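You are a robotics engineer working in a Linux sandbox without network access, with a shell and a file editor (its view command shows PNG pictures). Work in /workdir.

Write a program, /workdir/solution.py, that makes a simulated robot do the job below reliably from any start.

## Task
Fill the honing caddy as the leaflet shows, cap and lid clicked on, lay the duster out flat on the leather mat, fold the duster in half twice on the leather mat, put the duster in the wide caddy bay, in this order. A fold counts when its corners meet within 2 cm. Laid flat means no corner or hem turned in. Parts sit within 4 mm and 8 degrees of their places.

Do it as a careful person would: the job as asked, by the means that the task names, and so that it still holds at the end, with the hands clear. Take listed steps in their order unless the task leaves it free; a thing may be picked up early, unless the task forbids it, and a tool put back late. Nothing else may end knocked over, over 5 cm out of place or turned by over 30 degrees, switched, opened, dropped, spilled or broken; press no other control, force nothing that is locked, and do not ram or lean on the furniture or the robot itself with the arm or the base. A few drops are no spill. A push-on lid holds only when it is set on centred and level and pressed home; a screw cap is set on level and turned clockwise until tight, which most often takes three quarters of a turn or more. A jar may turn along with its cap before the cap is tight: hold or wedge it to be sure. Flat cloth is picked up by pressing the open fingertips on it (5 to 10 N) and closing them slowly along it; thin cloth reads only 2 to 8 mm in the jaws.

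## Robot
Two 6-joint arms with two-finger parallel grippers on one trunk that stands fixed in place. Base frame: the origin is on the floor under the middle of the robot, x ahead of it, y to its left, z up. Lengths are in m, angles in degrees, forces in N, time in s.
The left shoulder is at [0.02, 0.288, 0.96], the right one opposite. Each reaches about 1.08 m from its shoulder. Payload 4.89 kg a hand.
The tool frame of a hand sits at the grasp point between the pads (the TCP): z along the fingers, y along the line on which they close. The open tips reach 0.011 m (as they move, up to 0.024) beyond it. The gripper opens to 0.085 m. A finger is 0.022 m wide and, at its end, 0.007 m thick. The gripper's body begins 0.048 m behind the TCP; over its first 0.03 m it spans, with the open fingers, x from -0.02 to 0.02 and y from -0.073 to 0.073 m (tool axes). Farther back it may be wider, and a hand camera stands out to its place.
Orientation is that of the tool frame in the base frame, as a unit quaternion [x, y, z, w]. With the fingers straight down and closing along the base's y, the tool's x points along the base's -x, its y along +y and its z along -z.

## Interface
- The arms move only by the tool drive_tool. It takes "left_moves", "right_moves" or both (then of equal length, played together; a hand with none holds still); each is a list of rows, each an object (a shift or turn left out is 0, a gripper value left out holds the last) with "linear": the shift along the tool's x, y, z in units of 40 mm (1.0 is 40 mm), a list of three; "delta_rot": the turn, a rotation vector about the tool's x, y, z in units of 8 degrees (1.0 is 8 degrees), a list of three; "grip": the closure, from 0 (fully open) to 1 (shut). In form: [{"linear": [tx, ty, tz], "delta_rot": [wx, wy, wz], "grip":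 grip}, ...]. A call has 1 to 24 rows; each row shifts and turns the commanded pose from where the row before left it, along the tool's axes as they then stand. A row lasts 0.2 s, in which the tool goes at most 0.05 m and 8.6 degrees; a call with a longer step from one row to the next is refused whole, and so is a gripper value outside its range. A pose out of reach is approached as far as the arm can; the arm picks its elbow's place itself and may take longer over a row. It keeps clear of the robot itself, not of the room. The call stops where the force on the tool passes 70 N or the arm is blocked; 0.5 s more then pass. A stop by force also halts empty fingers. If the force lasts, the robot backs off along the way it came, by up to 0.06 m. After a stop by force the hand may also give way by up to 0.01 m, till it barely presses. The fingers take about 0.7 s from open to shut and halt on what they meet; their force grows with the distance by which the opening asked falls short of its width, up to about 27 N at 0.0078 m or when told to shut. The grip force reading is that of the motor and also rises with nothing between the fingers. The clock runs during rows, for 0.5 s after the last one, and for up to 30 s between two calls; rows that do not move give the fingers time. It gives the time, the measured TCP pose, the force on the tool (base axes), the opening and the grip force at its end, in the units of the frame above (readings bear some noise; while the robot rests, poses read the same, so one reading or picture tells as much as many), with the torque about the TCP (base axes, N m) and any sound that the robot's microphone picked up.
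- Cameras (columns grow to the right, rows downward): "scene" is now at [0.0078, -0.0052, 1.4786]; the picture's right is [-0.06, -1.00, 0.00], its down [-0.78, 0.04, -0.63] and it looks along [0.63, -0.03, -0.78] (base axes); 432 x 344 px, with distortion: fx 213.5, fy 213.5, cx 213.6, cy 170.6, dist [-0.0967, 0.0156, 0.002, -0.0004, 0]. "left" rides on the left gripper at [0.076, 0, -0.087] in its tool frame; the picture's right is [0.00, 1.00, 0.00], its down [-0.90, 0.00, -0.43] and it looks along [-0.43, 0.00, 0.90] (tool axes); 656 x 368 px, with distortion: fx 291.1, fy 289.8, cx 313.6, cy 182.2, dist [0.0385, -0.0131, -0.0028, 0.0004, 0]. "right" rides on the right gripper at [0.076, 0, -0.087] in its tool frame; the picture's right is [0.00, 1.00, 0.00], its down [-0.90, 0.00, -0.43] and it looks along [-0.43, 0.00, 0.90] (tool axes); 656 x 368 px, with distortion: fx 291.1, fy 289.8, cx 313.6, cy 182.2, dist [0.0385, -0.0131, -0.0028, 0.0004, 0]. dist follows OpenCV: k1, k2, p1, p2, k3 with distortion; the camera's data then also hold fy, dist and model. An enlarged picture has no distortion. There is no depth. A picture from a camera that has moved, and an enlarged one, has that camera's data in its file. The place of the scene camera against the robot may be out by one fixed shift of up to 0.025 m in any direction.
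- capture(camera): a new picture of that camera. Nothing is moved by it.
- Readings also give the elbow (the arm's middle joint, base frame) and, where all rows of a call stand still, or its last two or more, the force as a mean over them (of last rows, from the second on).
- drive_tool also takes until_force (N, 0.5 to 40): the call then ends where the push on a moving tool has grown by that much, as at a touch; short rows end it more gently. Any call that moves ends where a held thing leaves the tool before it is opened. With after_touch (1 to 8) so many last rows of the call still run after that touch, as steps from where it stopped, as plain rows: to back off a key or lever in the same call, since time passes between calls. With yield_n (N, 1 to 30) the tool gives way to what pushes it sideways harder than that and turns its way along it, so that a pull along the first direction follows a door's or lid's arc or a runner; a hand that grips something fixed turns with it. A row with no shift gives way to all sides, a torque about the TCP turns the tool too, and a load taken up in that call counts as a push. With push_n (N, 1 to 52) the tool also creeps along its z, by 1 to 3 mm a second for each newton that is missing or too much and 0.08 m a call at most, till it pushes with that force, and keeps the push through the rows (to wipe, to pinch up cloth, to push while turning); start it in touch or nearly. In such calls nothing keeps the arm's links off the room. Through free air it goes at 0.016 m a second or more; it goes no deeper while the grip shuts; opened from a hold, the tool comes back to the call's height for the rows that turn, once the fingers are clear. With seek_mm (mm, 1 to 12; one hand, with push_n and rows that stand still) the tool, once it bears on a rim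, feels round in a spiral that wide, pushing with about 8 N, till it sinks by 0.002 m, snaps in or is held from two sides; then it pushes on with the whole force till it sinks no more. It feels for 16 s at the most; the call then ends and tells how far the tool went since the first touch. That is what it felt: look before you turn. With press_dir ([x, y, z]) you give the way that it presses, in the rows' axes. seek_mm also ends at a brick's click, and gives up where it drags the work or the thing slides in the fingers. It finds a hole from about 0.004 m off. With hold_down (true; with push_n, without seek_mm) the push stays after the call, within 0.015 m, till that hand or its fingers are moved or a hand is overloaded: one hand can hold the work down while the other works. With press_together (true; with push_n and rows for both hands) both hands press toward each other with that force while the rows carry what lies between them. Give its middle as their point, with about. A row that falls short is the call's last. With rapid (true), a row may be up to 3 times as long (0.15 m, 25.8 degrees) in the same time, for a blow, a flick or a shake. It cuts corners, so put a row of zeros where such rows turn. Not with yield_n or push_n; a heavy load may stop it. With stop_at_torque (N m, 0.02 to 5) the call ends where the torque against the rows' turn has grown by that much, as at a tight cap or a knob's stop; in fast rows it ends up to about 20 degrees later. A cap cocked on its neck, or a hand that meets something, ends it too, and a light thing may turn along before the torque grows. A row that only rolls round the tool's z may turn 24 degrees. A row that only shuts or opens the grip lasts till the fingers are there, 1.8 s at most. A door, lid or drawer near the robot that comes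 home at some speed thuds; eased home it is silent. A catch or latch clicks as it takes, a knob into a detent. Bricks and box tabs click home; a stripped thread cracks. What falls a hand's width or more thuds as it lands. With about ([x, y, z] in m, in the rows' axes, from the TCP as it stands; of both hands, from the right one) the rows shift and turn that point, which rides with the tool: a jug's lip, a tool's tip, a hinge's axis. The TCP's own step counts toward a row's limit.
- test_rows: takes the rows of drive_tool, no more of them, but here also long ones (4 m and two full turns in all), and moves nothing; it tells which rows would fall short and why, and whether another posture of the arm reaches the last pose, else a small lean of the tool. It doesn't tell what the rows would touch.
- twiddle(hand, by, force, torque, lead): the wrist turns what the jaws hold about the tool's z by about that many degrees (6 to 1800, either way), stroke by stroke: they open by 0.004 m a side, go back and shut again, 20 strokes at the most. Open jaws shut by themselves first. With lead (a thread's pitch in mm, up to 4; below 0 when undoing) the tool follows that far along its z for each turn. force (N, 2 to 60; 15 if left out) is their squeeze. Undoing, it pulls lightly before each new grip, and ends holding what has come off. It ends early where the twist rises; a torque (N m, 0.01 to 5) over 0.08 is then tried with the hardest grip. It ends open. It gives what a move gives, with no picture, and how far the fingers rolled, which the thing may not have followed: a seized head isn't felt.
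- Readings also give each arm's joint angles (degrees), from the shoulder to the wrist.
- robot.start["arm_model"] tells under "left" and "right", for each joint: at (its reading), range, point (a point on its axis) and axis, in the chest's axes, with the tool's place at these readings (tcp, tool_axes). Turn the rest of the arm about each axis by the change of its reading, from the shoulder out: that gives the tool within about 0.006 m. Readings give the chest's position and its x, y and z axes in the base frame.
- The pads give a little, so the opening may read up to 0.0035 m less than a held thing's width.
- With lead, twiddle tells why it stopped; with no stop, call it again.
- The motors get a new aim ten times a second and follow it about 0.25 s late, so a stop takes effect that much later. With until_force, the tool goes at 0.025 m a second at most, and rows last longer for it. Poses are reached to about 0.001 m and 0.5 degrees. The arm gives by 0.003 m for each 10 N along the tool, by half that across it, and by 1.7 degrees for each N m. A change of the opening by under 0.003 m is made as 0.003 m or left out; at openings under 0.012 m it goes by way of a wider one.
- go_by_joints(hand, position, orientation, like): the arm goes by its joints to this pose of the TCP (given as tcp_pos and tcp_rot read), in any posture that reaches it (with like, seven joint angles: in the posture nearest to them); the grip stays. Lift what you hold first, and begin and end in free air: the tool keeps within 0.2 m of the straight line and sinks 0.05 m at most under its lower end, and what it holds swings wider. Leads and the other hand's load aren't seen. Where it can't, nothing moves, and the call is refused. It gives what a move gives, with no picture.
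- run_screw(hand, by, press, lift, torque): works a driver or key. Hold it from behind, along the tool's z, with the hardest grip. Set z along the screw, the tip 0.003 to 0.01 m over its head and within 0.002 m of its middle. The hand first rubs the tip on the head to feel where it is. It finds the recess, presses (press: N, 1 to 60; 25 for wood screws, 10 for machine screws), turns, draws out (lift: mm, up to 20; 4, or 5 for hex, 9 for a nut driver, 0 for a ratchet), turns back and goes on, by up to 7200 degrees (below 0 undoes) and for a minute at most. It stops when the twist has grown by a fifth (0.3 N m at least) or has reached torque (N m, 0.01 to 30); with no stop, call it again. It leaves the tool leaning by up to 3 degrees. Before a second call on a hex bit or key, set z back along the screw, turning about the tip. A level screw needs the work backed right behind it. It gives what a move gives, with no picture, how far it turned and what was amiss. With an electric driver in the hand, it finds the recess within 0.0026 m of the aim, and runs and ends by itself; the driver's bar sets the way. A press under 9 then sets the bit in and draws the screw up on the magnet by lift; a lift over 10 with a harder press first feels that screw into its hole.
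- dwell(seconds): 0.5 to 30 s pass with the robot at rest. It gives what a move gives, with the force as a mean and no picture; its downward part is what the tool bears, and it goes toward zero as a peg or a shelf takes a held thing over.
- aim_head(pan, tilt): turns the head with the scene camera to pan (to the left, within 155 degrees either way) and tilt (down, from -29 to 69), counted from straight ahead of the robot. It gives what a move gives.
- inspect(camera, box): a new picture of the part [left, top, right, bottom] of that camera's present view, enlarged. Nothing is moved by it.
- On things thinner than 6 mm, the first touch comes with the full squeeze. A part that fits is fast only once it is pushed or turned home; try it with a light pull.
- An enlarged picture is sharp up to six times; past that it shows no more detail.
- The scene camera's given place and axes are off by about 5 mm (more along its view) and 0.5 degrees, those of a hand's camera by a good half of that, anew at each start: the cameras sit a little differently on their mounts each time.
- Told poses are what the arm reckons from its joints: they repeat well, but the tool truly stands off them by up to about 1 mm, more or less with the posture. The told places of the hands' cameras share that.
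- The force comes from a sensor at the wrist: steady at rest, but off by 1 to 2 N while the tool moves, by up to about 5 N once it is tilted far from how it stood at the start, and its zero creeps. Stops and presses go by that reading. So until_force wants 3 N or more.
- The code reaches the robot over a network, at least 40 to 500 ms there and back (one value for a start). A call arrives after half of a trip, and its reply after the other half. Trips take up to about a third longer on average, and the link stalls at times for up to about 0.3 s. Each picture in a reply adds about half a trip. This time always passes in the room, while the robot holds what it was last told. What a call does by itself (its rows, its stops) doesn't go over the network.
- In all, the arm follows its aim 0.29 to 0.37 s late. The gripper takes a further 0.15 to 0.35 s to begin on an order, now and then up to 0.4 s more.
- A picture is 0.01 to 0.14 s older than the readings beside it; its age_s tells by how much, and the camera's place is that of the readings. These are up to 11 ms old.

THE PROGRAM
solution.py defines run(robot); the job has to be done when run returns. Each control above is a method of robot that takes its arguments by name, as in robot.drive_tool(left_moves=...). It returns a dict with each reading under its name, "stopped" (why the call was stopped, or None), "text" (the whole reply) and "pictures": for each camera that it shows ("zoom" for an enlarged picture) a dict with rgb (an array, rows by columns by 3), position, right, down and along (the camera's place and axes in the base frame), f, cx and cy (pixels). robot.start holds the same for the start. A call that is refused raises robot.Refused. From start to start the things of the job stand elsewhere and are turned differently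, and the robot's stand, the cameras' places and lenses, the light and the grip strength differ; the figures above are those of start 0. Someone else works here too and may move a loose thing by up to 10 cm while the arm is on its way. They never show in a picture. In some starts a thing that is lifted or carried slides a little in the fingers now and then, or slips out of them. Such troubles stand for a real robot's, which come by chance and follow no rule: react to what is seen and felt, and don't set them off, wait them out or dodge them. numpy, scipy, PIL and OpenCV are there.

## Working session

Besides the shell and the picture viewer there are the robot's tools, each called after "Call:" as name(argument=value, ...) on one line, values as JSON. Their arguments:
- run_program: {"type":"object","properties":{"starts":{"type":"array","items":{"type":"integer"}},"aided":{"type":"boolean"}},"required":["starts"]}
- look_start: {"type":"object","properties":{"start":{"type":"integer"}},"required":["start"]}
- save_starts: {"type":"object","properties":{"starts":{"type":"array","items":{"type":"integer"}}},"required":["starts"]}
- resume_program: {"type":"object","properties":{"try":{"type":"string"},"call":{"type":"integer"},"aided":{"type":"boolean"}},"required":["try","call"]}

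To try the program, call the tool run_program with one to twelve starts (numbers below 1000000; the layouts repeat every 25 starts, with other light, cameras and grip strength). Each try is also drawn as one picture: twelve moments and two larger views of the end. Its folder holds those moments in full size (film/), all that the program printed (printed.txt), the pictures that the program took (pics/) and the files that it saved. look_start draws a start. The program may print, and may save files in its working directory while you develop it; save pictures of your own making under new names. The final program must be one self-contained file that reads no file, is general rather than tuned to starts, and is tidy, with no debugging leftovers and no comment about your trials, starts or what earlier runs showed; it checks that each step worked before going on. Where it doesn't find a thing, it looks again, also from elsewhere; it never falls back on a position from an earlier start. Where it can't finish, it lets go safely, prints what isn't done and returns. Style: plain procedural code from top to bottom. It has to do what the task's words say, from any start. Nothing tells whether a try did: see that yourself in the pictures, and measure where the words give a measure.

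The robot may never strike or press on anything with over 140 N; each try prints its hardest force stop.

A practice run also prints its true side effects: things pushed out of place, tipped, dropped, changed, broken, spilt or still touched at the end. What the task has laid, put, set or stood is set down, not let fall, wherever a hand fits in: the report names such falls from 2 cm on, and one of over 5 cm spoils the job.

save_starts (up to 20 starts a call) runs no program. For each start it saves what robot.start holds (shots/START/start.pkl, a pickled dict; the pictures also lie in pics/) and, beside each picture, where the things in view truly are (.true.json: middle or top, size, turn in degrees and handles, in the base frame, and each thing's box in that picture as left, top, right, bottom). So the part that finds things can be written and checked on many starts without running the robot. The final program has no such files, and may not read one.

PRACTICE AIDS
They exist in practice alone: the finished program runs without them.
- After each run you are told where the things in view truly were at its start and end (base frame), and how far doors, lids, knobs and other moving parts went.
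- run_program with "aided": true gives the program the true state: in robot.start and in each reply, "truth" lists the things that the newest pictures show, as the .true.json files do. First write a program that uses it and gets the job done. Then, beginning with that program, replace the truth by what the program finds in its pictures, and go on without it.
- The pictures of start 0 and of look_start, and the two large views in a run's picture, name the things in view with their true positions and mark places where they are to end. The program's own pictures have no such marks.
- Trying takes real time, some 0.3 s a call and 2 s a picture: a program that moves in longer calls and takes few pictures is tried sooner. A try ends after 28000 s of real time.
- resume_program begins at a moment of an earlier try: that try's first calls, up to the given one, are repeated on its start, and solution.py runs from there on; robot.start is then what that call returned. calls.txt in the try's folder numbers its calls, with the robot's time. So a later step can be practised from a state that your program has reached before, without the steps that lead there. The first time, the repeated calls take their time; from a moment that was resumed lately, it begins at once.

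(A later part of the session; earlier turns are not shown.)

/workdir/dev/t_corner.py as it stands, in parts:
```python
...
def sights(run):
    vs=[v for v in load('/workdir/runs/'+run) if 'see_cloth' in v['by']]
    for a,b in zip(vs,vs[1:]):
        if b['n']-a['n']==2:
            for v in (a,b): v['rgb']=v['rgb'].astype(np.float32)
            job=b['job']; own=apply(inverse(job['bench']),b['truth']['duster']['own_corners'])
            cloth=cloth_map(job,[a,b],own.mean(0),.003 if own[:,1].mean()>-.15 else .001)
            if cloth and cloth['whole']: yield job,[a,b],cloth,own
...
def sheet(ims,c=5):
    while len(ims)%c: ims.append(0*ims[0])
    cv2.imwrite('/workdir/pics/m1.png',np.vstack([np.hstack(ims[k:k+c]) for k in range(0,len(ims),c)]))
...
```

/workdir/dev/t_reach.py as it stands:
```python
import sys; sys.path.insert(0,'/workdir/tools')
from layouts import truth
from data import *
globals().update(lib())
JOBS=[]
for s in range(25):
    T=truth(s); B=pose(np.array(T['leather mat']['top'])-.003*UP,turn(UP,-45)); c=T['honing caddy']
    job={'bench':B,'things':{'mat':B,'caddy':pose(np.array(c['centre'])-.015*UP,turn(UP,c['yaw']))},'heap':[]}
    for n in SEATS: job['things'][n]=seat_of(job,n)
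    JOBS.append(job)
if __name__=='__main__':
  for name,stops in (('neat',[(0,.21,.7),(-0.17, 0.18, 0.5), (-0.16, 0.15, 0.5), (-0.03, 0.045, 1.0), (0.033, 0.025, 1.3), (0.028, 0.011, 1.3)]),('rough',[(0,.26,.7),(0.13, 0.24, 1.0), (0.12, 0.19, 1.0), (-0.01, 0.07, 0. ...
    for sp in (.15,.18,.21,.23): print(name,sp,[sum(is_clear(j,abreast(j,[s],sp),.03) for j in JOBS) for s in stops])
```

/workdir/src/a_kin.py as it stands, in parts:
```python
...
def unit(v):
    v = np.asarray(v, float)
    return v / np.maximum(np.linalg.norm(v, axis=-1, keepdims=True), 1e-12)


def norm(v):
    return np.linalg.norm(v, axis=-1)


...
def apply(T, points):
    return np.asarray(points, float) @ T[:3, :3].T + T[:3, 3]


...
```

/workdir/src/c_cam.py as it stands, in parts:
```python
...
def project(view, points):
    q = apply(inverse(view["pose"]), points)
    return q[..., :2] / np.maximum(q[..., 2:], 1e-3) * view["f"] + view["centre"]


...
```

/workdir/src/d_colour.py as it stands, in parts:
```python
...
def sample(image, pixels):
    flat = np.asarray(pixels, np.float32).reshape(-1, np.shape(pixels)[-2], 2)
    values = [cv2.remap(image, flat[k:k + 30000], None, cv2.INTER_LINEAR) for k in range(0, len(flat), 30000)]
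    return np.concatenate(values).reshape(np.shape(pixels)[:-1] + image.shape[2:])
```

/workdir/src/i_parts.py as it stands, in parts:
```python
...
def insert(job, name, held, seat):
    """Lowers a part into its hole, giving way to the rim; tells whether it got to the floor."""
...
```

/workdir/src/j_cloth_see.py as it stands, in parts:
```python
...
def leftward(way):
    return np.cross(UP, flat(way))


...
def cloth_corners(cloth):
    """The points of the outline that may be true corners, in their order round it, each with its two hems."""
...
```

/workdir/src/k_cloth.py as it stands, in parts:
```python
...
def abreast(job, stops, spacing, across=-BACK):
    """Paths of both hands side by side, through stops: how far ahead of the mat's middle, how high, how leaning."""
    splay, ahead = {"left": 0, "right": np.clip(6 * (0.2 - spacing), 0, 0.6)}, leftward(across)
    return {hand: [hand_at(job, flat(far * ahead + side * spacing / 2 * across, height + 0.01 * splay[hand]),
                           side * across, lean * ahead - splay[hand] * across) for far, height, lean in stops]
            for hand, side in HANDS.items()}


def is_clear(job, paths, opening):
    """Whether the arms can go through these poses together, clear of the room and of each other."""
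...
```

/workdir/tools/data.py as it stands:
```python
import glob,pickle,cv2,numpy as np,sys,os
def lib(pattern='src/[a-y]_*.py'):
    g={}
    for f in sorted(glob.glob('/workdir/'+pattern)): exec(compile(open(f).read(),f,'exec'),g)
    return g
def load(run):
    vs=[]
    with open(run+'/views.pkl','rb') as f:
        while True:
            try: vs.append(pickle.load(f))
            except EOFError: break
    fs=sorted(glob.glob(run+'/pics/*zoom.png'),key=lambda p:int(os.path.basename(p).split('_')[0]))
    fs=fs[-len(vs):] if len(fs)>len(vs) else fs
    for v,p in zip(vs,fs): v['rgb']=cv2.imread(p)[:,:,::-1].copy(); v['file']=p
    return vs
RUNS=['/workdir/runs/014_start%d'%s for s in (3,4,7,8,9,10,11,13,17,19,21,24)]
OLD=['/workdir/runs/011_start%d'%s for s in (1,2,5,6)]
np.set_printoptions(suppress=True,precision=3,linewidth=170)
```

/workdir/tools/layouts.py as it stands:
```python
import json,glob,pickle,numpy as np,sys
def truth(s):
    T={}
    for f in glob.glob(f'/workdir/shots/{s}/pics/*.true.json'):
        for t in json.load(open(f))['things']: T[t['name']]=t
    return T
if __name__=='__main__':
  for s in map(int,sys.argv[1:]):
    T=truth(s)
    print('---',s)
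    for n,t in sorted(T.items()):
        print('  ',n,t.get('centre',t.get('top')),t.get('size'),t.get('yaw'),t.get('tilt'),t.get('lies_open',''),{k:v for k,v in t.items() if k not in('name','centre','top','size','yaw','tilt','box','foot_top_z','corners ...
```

View /workdir/pics/m1.png

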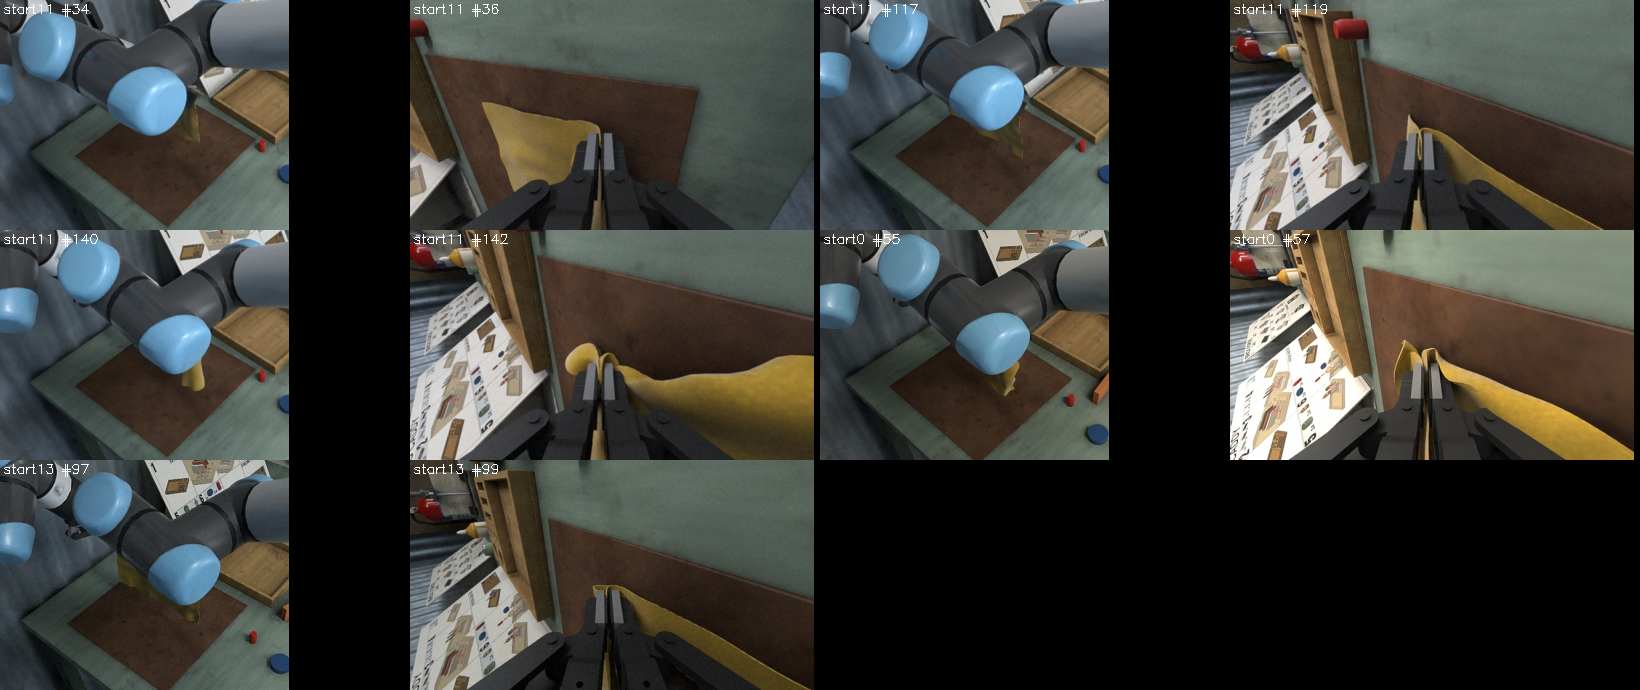

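```bash
cd /workdir; cat > /tmp/a.py <<'E'
import sys; sys.path.insert(0,'dev')
from t_reach import *
for s in [(.17,.18,1.),(.16,.15,.8),(.08,.09,.3),(.02,.05,0),(-.04,.04,-.3),(-.04,.04,-.5),(-.04,.04,-.7),(-.04,.04,-1),(.07,0.003,0),(.09,0.003,0)]: print(s,[sum(is_clear(j,abreast(j,[s],sp),.0) for j in JOBS) for sp in (.18,.215)])
E
python /tmp/a.py; for s in 0 2 3 6 10 17; do grep -B14 'PINCH 0.0' runs/024_start$s/log.txt | grep -E "PLAN|push_n.: 8} .12|travel f" | cut -c1-170 | sed "s/^/$s /"; done; grep -h 'PINCH [1-9]' runs/024_*/log.txt | wc -l;  grep -E '^#(2[2-9]|30) ' runs/024_start10/log.txt | cut -c1-170
```

```text
(0.17, 0.18, 1.0) [25, 0]
(0.16, 0.15, 0.8) [25, 25]
(0.08, 0.09, 0.3) [25, 25]
(0.02, 0.05, 0) [25, 25]
(-0.04, 0.04, -0.3) [25, 25]
(-0.04, 0.04, -0.5) [25, 25]
(-0.04, 0.04, -0.7) [24, 23]
(-0.04, 0.04, -1) [0, 0]
(0.07, 0.003, 0) [25, 25]
(0.09, 0.003, 0) [25, 25]
0 #64  PLAN False {'left': [-106.0, 40.0, 3.0], 'right': [49.0, 41.0, 3.0]}
0 #71   . 152.4 {'push_n': 8} l12 [603.2 192.3 766.2] F[ 1.2 -0.9 -0.4] g50.8 r12 [713.   84.2 766.2] F[-0.6 -0.5  2.6] g40.7 !! stopped in row 4 (left hand): the held thin
2 #73   . 159.8 {'push_n': 8} l12 [573.5 177.2 766.8] F[-0.3  0.   0.6] g45.5 r12 [718.5  69.7 767.6] F[-0.6 -0.3  2.8] g34.8 !! stopped in row 5 (left hand): the held thin
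3 #98   . 240.8 {'push_n': 8} l12 [761.1 217.8 769.3] F[ 0.5 -0.2  1.3] g13.2 r12 [677.8 140.5 768.7] F[-0.1  2.   2.2] g10.8 !! stopped in row 8 (left hand): the held thin
6 #102  PLAN False {'left': [-13.0, 136.0, 3.0], 'right': [-9.0, -77.0, 3.0]}
6 #103   !! travel failed left [844.3 158.9 828.9]
6 #104   !! travel failed left [844.3 158.9 828.9]
10 #21  PLAN False {'left': [-175.0, -197.0, 0.0], 'right': [2.0, -244.0, 0.0]}
10 #28   . 53.8 {'push_n': 8} l12 [457.1 142.2 762.9] F[ 0.   0.2 -0.1] g50.0 r12 [550.1 -13.9 761.5] F[-0.1 -0.3  2.1] g47.5 !! stopped in row 3 (right hand): the held thin
10 #37  PLAN False {'right': [-151.0, -326.0, 0.0], 'left': [-108.0, -196.0, 0.0]}
10 #45   . 86.8 {'push_n': 8} l12 [506.2  96.3 762.7] F[-0.5 -0.4 -0.1] g52.6 r12 [382.3  34.7 762.6] F[ 0.4 -0.1  0.3] g50.8 !! stopped in row 4 (right hand): the held thin
10 #54  PLAN False {'right': [-153.0, -332.0, 0.0], 'left': [-158.0, -176.0, 0.0]}
10 #62   . 121.5 {'push_n': 8} l12 [485.  144.6 763.4] F[ 0.4 -0.1  2.5] g41.8 r12 [379.1  32.8 763.1] F[0.  0.1 0.1] g53.3 !! stopped in row 4 (right hand): the held thing 
17 #31   . 56.6 {'push_n': 8} l12 [416.6  76.  762.1] F[-0.2  0.   1.2] g48.0 r12 [507.8 -38.4 760.1] F[-0.4 -0.6  1.4] g50.4 !! stopped in row 3 (right hand): the held thin
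17 #40  PLAN False {'left': [-165.0, -229.0, 0.0], 'right': [-10.0, -242.0, 0.0]}
17 #47   . 85.9 {'push_n': 8} l12 [406.4  80.2 761.4] F[-0.1  0.6  1.7] g54.7 r12 [505.4 -36.8 758.9] F[-0.2  0.7  1.1] g56.0 !! stopped in row 2 (right hand): the held thin
51
#22   . 41.7 {'rapid': True} r9 [548.3 -14.7 826.1] F[1.  1.  0.7] g72.0 
#23   . 44.0 {'rapid': True} l7 [456.8 142.5 825.8] F[ 0.   0.3 -0.5] g72.4 
#24   . 45.8 {} l5 [457.2 143.3 771.6] F[0.  0.  0.2] g72.4 r5 [549.5 -14.5 771. ] F[-0.2  0.6  0.5] g72.0 
#25   . 47.8 {'until_force': 5} r5 [549.7 -14.6 755.7] F[ 0.4 -0.3  1.1] g72.4 !! stopped in row 5 (right hand): touch
#26   . 49.7 {'until_force': 5} l5 [457.2 143.1 757.1] F[-0.5 -0.1  1.8] g72.4 !! stopped in row 5 (left hand): touch
#27   . 51.3 {'push_n': 8} l4 [457.3 143.1 756.8] F[-1.   1.   7.4] g72.7 r4 [549.7 -14.3 755.5] F[-1.2 -1.5  7.9] g72.7 
#28   . 53.8 {'push_n': 8} l12 [457.1 142.2 762.9] F[ 0.   0.2 -0.1] g50.0 r12 [550.1 -13.9 761.5] F[-0.1 -0.3  2.1] g47.5 !! stopped in row 3 (right hand): the held thin
#29   . 55.4 {} l4 [457.3 142.1 771.4] F[-0.3  0.5 -0.1] g50.0 r4 [550.6 -14.1 769.2] F[ 0.  -0.1 -0.2] g50.8 
#30   CLOTH down [[22,-237,14],[-11,-294,6],[-210,-343,3],[-154,-152,0]] sides [ 66 205 200 195] 0.46 top 46.0 real 103
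```

```bash
cd /workdir; grep -h 'held thing' runs/024_*/log.txt | grep -v "push_n" | cut -c1-260; grep -h 'held thing' runs/024_*/log.txt | head -1 | cut -c130-400; grep -h "until_force': 3" runs/024_*/log.txt | awk '{print ($0 ~ /touch/)}' | sort | uniq -c; cat > /tmp/a.py <<'E'
import sys; sys.path.insert(0,'dev')
from t_corner import *
S=[]
for s in (0,2,3,5,6,8,10,11,13,17):
    for job,vs,cloth,own in sights('024_start%d'%s): S.append((job,[{k:v[k] for k in ('rgb','pose','f','centre','n')} for v in vs],cloth,own))
P={0:[],1:[]}
for job,vs,cloth,own in S:
    for c in cloth_corners(cloth):
        d=norm((own-c['tip'])[:,:2]).min()
        if 70<c['angle']<110 and c['doubt']<1.6 and (d<.006 or d>.02):
            a,b=np.meshgrid(np.arange(-.028,.028,.0005),np.arange(.046,-.01,-.0005)); g=c['tip']+a[...,None]*leftward(c['inward'])+b[...,None]*c['inward']
            im=sample(vs[0]['rgb'],project(vs[0],apply(job['bench'],g)))[:,:,::-1]; P[int(d<.006)].append(np.clip(im*215/np.percentile(im[...,2],97),0,255).astype(np.uint8))
print(len(P[0]),len(P[1])); r=np.random.default_rng(0)
sheet([P[1][k] for k in r.permutation(len(P[1]))[:24]]+[P[0][k] for k in r.permutation(len(P[0]))[:24]],12)
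E
python /tmp/a.py
```

```text
opped in row 4 (left hand): the held thing left the tool
     51 1
54 103
```

View /workdir/pics/m1.png

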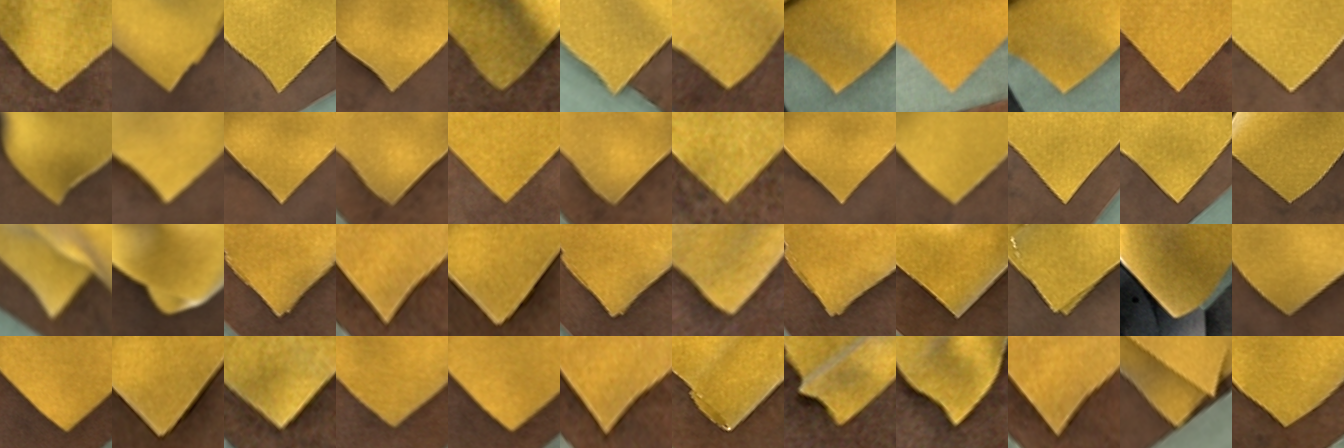

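```bash
cd /workdir; cat > /tmp/a.py <<'E'
import sys; sys.path.insert(0,'dev')
from t_corner import *
F=[];Y=[]
for s in (0,2,3,5,6,8,10,11,13,17):
  for job,vs,cloth,own in sights('024_start%d'%s):
    rim=cloth['rim']; out=leftward(unit(np.roll(rim,-3,0)-np.roll(rim,3,0)))
    prof=np.array([[sample(sh.astype(np.float32),1000*(rim+d/1000*out-cloth['origin'])[:,:2]) for d in range(-8,10)] for sh in cloth['shade']])
    for c in cloth_corners(cloth):
        d=norm((own-c['tip'])[:,:2]).min()
        if 70<c['angle']<110 and c['doubt']<1.6 and (d<.006 or d>.02):
            p=np.array([np.median(prof[:,:,(c['at']+w*np.arange(4,30))%len(rim)],2) for w in (1,-1)])
            F.append([(p[...,15:].mean(2)-p[...,9:13].min(2)).mean(),(p[...,15:].mean(2)-p[...,9:13].min(2)).max(),np.abs(p[...,5]-p[...,0]).mean(),c['doubt']]); Y.append(d<.006)
F=np.array(F);Y=np.array(Y)
for k in range(4): print(np.percentile(F[Y,k],[10,50,90]),np.percentile(F[~Y,k],[10,50,90]),(F[Y,k][:,None]<F[~Y,k]).mean())
E
python /tmp/a.py
```

```text
[0.032 0.091 0.165] [-0.084  0.133  0.229] 0.6062567421790723
[0.076 0.156 0.265] [0.135 0.23  0.504] 0.7558432218626393
[0.009 0.019 0.041] [0.014 0.03  0.076] 0.6596548004314995
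[0.462 0.889 1.202] [0.735 1.143 1.474] 0.7484717727436174
```

```bash
cd /workdir; wc -l src/*.py dev/*.py tools/*
```

```text
   181 src/a_kin.py
   138 src/b_move.py
    74 src/c_cam.py
    59 src/d_colour.py
   103 src/e_things.py
   252 src/f_see.py
   121 src/g_survey.py
   148 src/h_plan.py
   265 src/i_parts.py
   125 src/j_cloth_see.py
   244 src/k_cloth.py
    15 src/z_run.py
    26 dev/cloth1.py
     8 dev/cloth2.py
    26 dev/clothlib.py
    37 dev/col1.py
    15 dev/col2.py
    79 dev/hook.py
    62 dev/main1.py
    36 dev/main2.py
    49 dev/meas1.py
    23 dev/meas2.py
    30 dev/meas3.py
    21 dev/survey1.py
    42 dev/survey2.py
    34 dev/t_corner.py
    15 dev/t_kin.py
    13 dev/t_lay.py
    28 dev/t_paint.py
    30 dev/t_plan.py
    13 dev/t_reach.py
    16 dev/t_reach2.py
    14 dev/t_seat.py
    36 dev/t_see.py
     4 tools/build.sh
    18 tools/data.py
    11 tools/draw.py
     4 tools/ed.py
    12 tools/layouts.py
     2 tools/lg.sh
    15 tools/mont.py
    12 tools/pic.py
    17 tools/seq.py
    12 tools/show.py
    16 tools/top.py
  2501 total
```

```bash
cd /workdir; cat src/k_cloth.py
```

```text
# ---------------------------------------------------------------- handling the duster

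ALONG, BACK = np.eye(3)[:2]
HANDS = {"right": 1, "left": -1}
PINCH_OPENING, PINCH_INSET, ONE_LAYER = 0.072, 0.013, 0.0014
STILL = {"linear": [0, 0, 0]}
ALOFT = {True: (0, 0.21, 0.7), False: (0, 0.25, 1.0)}


def on_top(point, height=0.0):
    """The point at this height above the mat or the bare bench, whichever is there."""
    return flat(point, height + MAT_THICK * (np.abs(point[:2]).max() < MAT_HALF))


def is_level(start, end, spare):
    """Whether a strip of this half width lies all on the mat or all on the bare bench."""
    strip = np.vstack([np.linspace(start, end, 6) + side * spare * leftward(unit(end - start)) for side in (-1, 1)])
    return np.ptp([on_top(point)[2] for point in strip]) == 0 and within(np.eye(4), BENCH_TOP, strip).all()


def hand_at(job, place, camera_side, pointing=0.0):
    """The tool pose with the shut fingertips at this place, and the fingers pointing down and so much aside."""
    return job["bench"] @ pose(place, tool_axes(pointing - UP, camera_side)) @ pose(-tip_reach(0) * UP)


def hand_on(job, place, camera_side, lean=0.0):
    """The tool pose with the fingertips bearing on this place, and the wrist leaning to the camera's side."""
    T = hand_at(job, on_top(place), camera_side, -lean * camera_side)
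    return T @ pose([0.011 * np.sign(lean), 0, 0])


def fingertips(job, T):
    return apply(inverse(job["bench"]) @ T, tip_reach(0) * UP)


def abreast(job, stops, spacing, across=-BACK):
    """Paths of both hands side by side, through stops: how far ahead of the mat's middle, how high, how leaning."""
    splay, ahead = {"left": 0, "right": np.clip(6 * (0.2 - spacing), 0, 0.6)}, leftward(across)
    return {hand: [hand_at(job, flat(far * ahead + side * spacing / 2 * across, height + 0.01 * splay[hand]),
                           side * across, lean * ahead - splay[hand] * across) for far, height, lean in stops]
            for hand, side in HANDS.items()}


def is_clear(job, paths, opening):
    """Whether the arms can go through these poses together, clear of the room and of each other."""
    solids, last = obstacles(job, ["mat", "duster"]), {}
    legs = len(next(iter(paths.values()))) - 1
    for at in np.linspace(0, legs, 4 * legs + 1):
        balls = []
        for hand, path in paths.items():
            joints = solve_arm(hand, blend(path[int(at)], path[min(int(at) + 1, legs)], at % 1), 5)
            if joints is None or np.abs(joints - last.get(hand, joints)).max() > 90:
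                return False
            last[hand] = joints
            balls.append(arm_balls(hand, joints, opening if at == 0 else 0.0))
        if distance_to(solids, np.vstack(balls) * [1, 1, 1, 1.1] + [0, 0, 0.006, 0]) < 0.003:
            return False
        if len(balls) == 2 and distance_between(*balls) < 0:
            return False
    return True


def rise(job, hands, by, **options):
    return drive(job, {hand: [shifted(tcp(job, hand), by * UP)] for hand in hands}, **options)


def wrench(job, hand):
    return np.array([force(job, hand), job["now"][hand + "_ft_torque"]]) @ tcp(job, hand)[:3, :3]


def touch_down(job, poses, opening):
    """Sets the fingertips on the cloth; gives what each wrist read just before, or None if it couldn't get there."""
    poses = {hand: poses[hand] @ pose((tip_reach(0) - tip_reach(opening)) * UP) for hand in HANDS if hand in poses}
    if not all(get_to(job, hand, shifted(T, 0.07 * UP), opening) for hand, T in poses.items()):
        return None
    drive(job, {hand: [shifted(T, 0.015 * UP)] for hand, T in poses.items()}, step=0.02, rest=2)
    free = {hand: wrench(job, hand) for hand in poses}
    for hand, T in poses.items():
        drive(job, {hand: [shifted(T, -0.003 * UP)]}, step=0.004, until_force=5)
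    return free


def pinch(job, poses, opening=PINCH_OPENING):
    """Presses both open fingertips evenly on the cloth and gathers it; gives the least thickness that a hand holds."""
    free = touch_down(job, poses, opening)
    if free is None:
        return 0.0
    off_middle = dict.fromkeys(poses, 0.0)
    for _ in range(5):
        rows = {hand + "_moves": [{"delta_rot": [-3 * off, 0, 0]}, STILL, STILL, STILL] for hand, off in off_middle.items()}
        note(job, job["robot"].drive_tool(**rows, push_n=8))
        for hand in poses:
            push, torque = wrench(job, hand) - free[hand]
            off_middle[hand] = float(np.clip((torque[0] + tip_reach(opening) * push[1]) / min(push[2], -4), -0.04, 0.04))
        if max(map(abs, off_middle.values())) < 0.012:
            break
    rows = [{"grip": closure(width)} for width in np.linspace(opening, 0, 11)[1:]] + [STILL] * 2
    note(job, job["robot"].drive_tool(**{hand + "_moves": rows for hand in poses}, push_n=8))
    rise(job, poses, 0.008, step=0.004, rest=1)
    held = [gap(job, hand) for hand in poses]
    if min(held) < ONE_LAYER or max(held) > 0.012:
        unpinch(job, poses, max(held) + 0.03)
        return 0.0
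    return min(held)


def unpinch(job, hands, opening=0.03):
    """Opens leaning fingers upward and upright ones to both sides, and draws them off the cloth."""
    poses = {hand: tcp(job, hand) for hand in hands}
    poses = {hand: T @ pose([0, opening / 2 * np.clip(3 * T[2, 1], -1, 1), 0]) for hand, T in poses.items()}
    drive(job, {hand: [T] for hand, T in poses.items()}, step=opening / 4, openings=dict.fromkeys(hands, opening), rest=2)
    away = {hand: -0.09 * T[2, 1] * flat(T[:3, 1]) for hand, T in poses.items()}
    drive(job, {hand: [shifted(T, away[hand] + 0.015 * UP), shifted(T, away[hand] + 0.06 * UP)] for hand, T in poses.items()}, step=0.015)


def trail(job, paths, step=0.02):
    """Trails the held cloth along these paths and lets go of it at their end, or else where the hands were stopped."""
    stopped = drive(job, paths, step=step)
    if stopped:
        rise(job, paths, 0.02 - min(fingertips(job, tcp(job, hand))[2] for hand in paths), step=0.005, until_force=6)
    unpinch(job, paths)
    return not stopped


def corner_holds(job, hand, corner, side):
    """Ways to pinch the cloth near a corner, best on this one of its two hems: how awkward, and the tool pose."""
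    tip, inward, hem = corner["tip"], corner["inward"], corner["hems"][side]
    places = [(cost + 1.5 * (corner["runs"][side] < far), tip + far * hem + (1 - 2 * side) * PINCH_INSET * leftward(hem), hem)
              for cost, far in ((0, 0.06), (1.5, 0.09))] + [(1, tip + 0.043 * inward, inward)]
    if corner["angle"] < 62:
        places = [(1, tip + 0.022 * inward, leftward(inward)), (3, tip + 0.043 * inward, inward)]
    holds = [(cost + 2 * abs(lean), hand_on(job, place, way * leftward(line), lean))
             for cost, place, line in places if is_level(place - 0.043 * line, place + 0.043 * line, 0.012)
             for way in (1, -1) for lean in (0, 0.25, -0.25, 0.5, -0.5)]
    return [(cost, T) for cost, T in holds if is_clear(job, {hand: [T]}, PINCH_OPENING)]


def plan_lay(job, cloth, whim):
    """The paths on which both hands take the duster up by two neighbouring corners, and whether that hold is neat."""
    corners, options = cloth_corners(cloth), []
    for first, second in itertools.permutations(corners, 2):
        span, way_round = second["tip"] - first["tip"], (second["at"] - first["at"]) % len(cloth["rim"]) / 1000
        doubt = first["doubt"] + second["doubt"] + 80 * max(0, way_round - SIDE - 0.01) + 10 * abs(norm(span) - SIDE) + whim()
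        plain = norm(span) > 0.19 and max(first["doubt"], second["doubt"]) < 1.6
        for hands in itertools.permutations(HANDS):
            for (cost, A), (other_cost, B) in itertools.product(corner_holds(job, hands[0], first, 0), corner_holds(job, hands[1], second, 1)):
                twist = 2 + (A[:3, 0] - B[:3, 0]) @ job["bench"][:3, :3] @ unit(span)
                neat = plain and hands[0] == "left" and max(cost, other_cost, twist) < 0.9
                options.append((doubt + cost + other_cost + 1.5 * twist - 2 * neat, dict(zip(hands, (A, B))), neat))
    for _, poses, neat in sorted(options, key=lambda option: option[0])[:1500]:
        spacing = norm(fingertips(job, poses["left"]) - fingertips(job, poses["right"])) - 0.01
        tops = abreast(job, [ALOFT[neat]], spacing)
        paths = {hand: [T, shifted(T, 0.03 * UP), shifted(blend(T, tops[hand][0], 0.3), 0.06 * UP), tops[hand][0]] for hand, T in poses.items()}
        if is_clear(job, paths, PINCH_OPENING):
            return paths, neat
    return None, False


def lay(job, paths, neat):
    """Takes the duster up, stretches it and trails it out on the mat, so that its lower hem comes to lie flat."""
    if not pinch(job, {hand: path[0] for hand, path in paths.items()}):
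        return False
    top = ALOFT[neat]
    drive(job, {hand: path[2:] for hand, path in paths.items()}, step=0.03, rest=1)
    drive(job, abreast(job, [top], SIDE - 0.01), step=0.0025, until_force=3)
    spacing = norm(fingertips(job, tcp(job, "right")) - fingertips(job, tcp(job, "left"))) - 0.005
    if neat:
        stops = [(-0.17, 0.18, 0.5), (-0.16, 0.15, 0.5), (-0.03, 0.045, 1.0), (0.033, 0.025, 1.3), (0.028, 0.011, 1.3)]
    else:
        stops = [(0.13, 0.24, 1.0), (0.12, 0.19, 1.0), (-0.01, 0.07, 0.7), (-0.1, 0.02, 0.5)]
    return trail(job, abreast(job, [top] + stops, spacing), 0.025)


def stretch(job, square):
    """Presses on the two corners of the slackest side and draws them to their places on the mat."""
    axes = turn(UP, np.clip(bearing((square[:, 1] - square[:, 0]).sum(0)) - 90, -6, 6))
    corners = square.reshape(4, 3)
    middle = np.clip(np.clip(0, (corners @ axes).max(0) - SIDE / 2, (corners @ axes).min(0) + SIDE / 2), -0.012, 0.012)
    outward = flat(list(itertools.product((-1, 1), repeat=2))) @ axes.T
    goals = flat(axes @ middle, MAT_THICK) + (SIDE / 2 + 0.001) * outward
    insets = 0.018 * unit(corners.mean(0) - corners)
    sides = sorted([(1, 3), (0, 2), (3, 2), (1, 0)],
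                   key=lambda side: norm(corners[side[0]] - corners[side[1]]) - ((goals - corners) * outward)[list(side)].sum() / 2)
    for side, lean in itertools.product(sides, (0.15, 0.45, 0.8)):
        paths = {}
        for hand, k in zip(("left", "right"), side):
            shoulder = apply(inverse(job["bench"]), ARM_BASE * [1, HANDS[hand], 1])
            paths[hand] = [hand_on(job, place + insets[k], unit(flat(shoulder - corners[k])), lean) for place in (corners[k], goals[k])]
        if is_clear(job, paths, 0.0) and touch_down(job, {hand: path[0] for hand, path in paths.items()}, 0.0):
            drive(job, {hand: [shifted(tcp(job, hand), flat(last[:3, 3] - first[:3, 3], -0.0005))]
                        for hand, (first, last) in paths.items()}, step=0.008, push_n=6, rest=1)
            rise(job, paths, 0.06, step=0.02)
            return True
    return False


def lay_out(job):
    """Works on the duster till it lies flat on the mat; gives how it looks then, or None."""
    chance, stretches = np.random.default_rng(0), 0
    for attempt in range(ATTEMPTS):
        cloth = see_cloth(job)
        if cloth is None or lies_as(cloth, SIDE, SIDE, 0.012):
            return cloth
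        square = cloth_square(cloth)
        plain = [corner["tip"] for corner in cloth_corners(cloth) if corner["doubt"] < 2.2 and np.abs(corner["tip"]).max() < MAT_HALF + 0.005]
        all_out = len(plain) >= 4 and spatial.distance.cdist(square.reshape(4, 3), plain).min(1).max() < 0.01
        if all_out and stretches < 5 and stretch(job, square):
            stretches += 1
            job["cloth near"] = MAT_CORNERS
            continue
        paths, neat = plan_lay(job, cloth, lambda: chance.uniform(0, attempt / 4))
        if paths:
            stretches = 0
            if lay(job, paths, neat):
                job["cloth near"] = MAT_CORNERS
    return None


ATTEMPTS = 8


def fold_once(job, square):
    """Pinches up the middle line at both side hems and lays the two halves down on one another."""
    right, left = square.mean(0)
    across, spacing = unit(right - left), norm(right - left) - 2 * PINCH_INSET
    poses = {hand: hand_on(job, (left + right + side * spacing * across) / 2, side * across) for hand, side in HANDS.items()}
    if not is_clear(job, {hand: [T] for hand, T in poses.items()}, PINCH_OPENING) or not pinch(job, poses):
        return False
    rise(job, HANDS, 0.07, step=0.015)
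    return trail(job, abreast(job, [(0.02, 0.115, 0.2), (0.09, 0.115, 0.5), (0.04, 0.075, 0.7), (-0.04, 0.012, 1.2)], spacing - 0.002), 0.015)


def fold_again(job, square, inset=0.03):
    """Pinches up the middle line of both layers, near the first fold, and lays the halves on one another."""
    spine, hems = square.mean(1)
    across = unit(hems - spine)
    if not pinch(job, {"right": hand_on(job, spine + inset * across, -across)}):
        return False
    rise(job, ["right"], 0.07, step=0.015)
    aside = (inset - SIDE / 4) * ALONG
    stops = [(0.01, 0.11, 0.1), (0.03, 0.11, 0.3), (-0.02, 0.07, 0.7), (-0.09, 0.014, 1.2)]
    return trail(job, {"right": [hand_at(job, flat(aside + far * BACK, height), -ALONG, lean * BACK) for far, height, lean in stops]}, 0.015)
```

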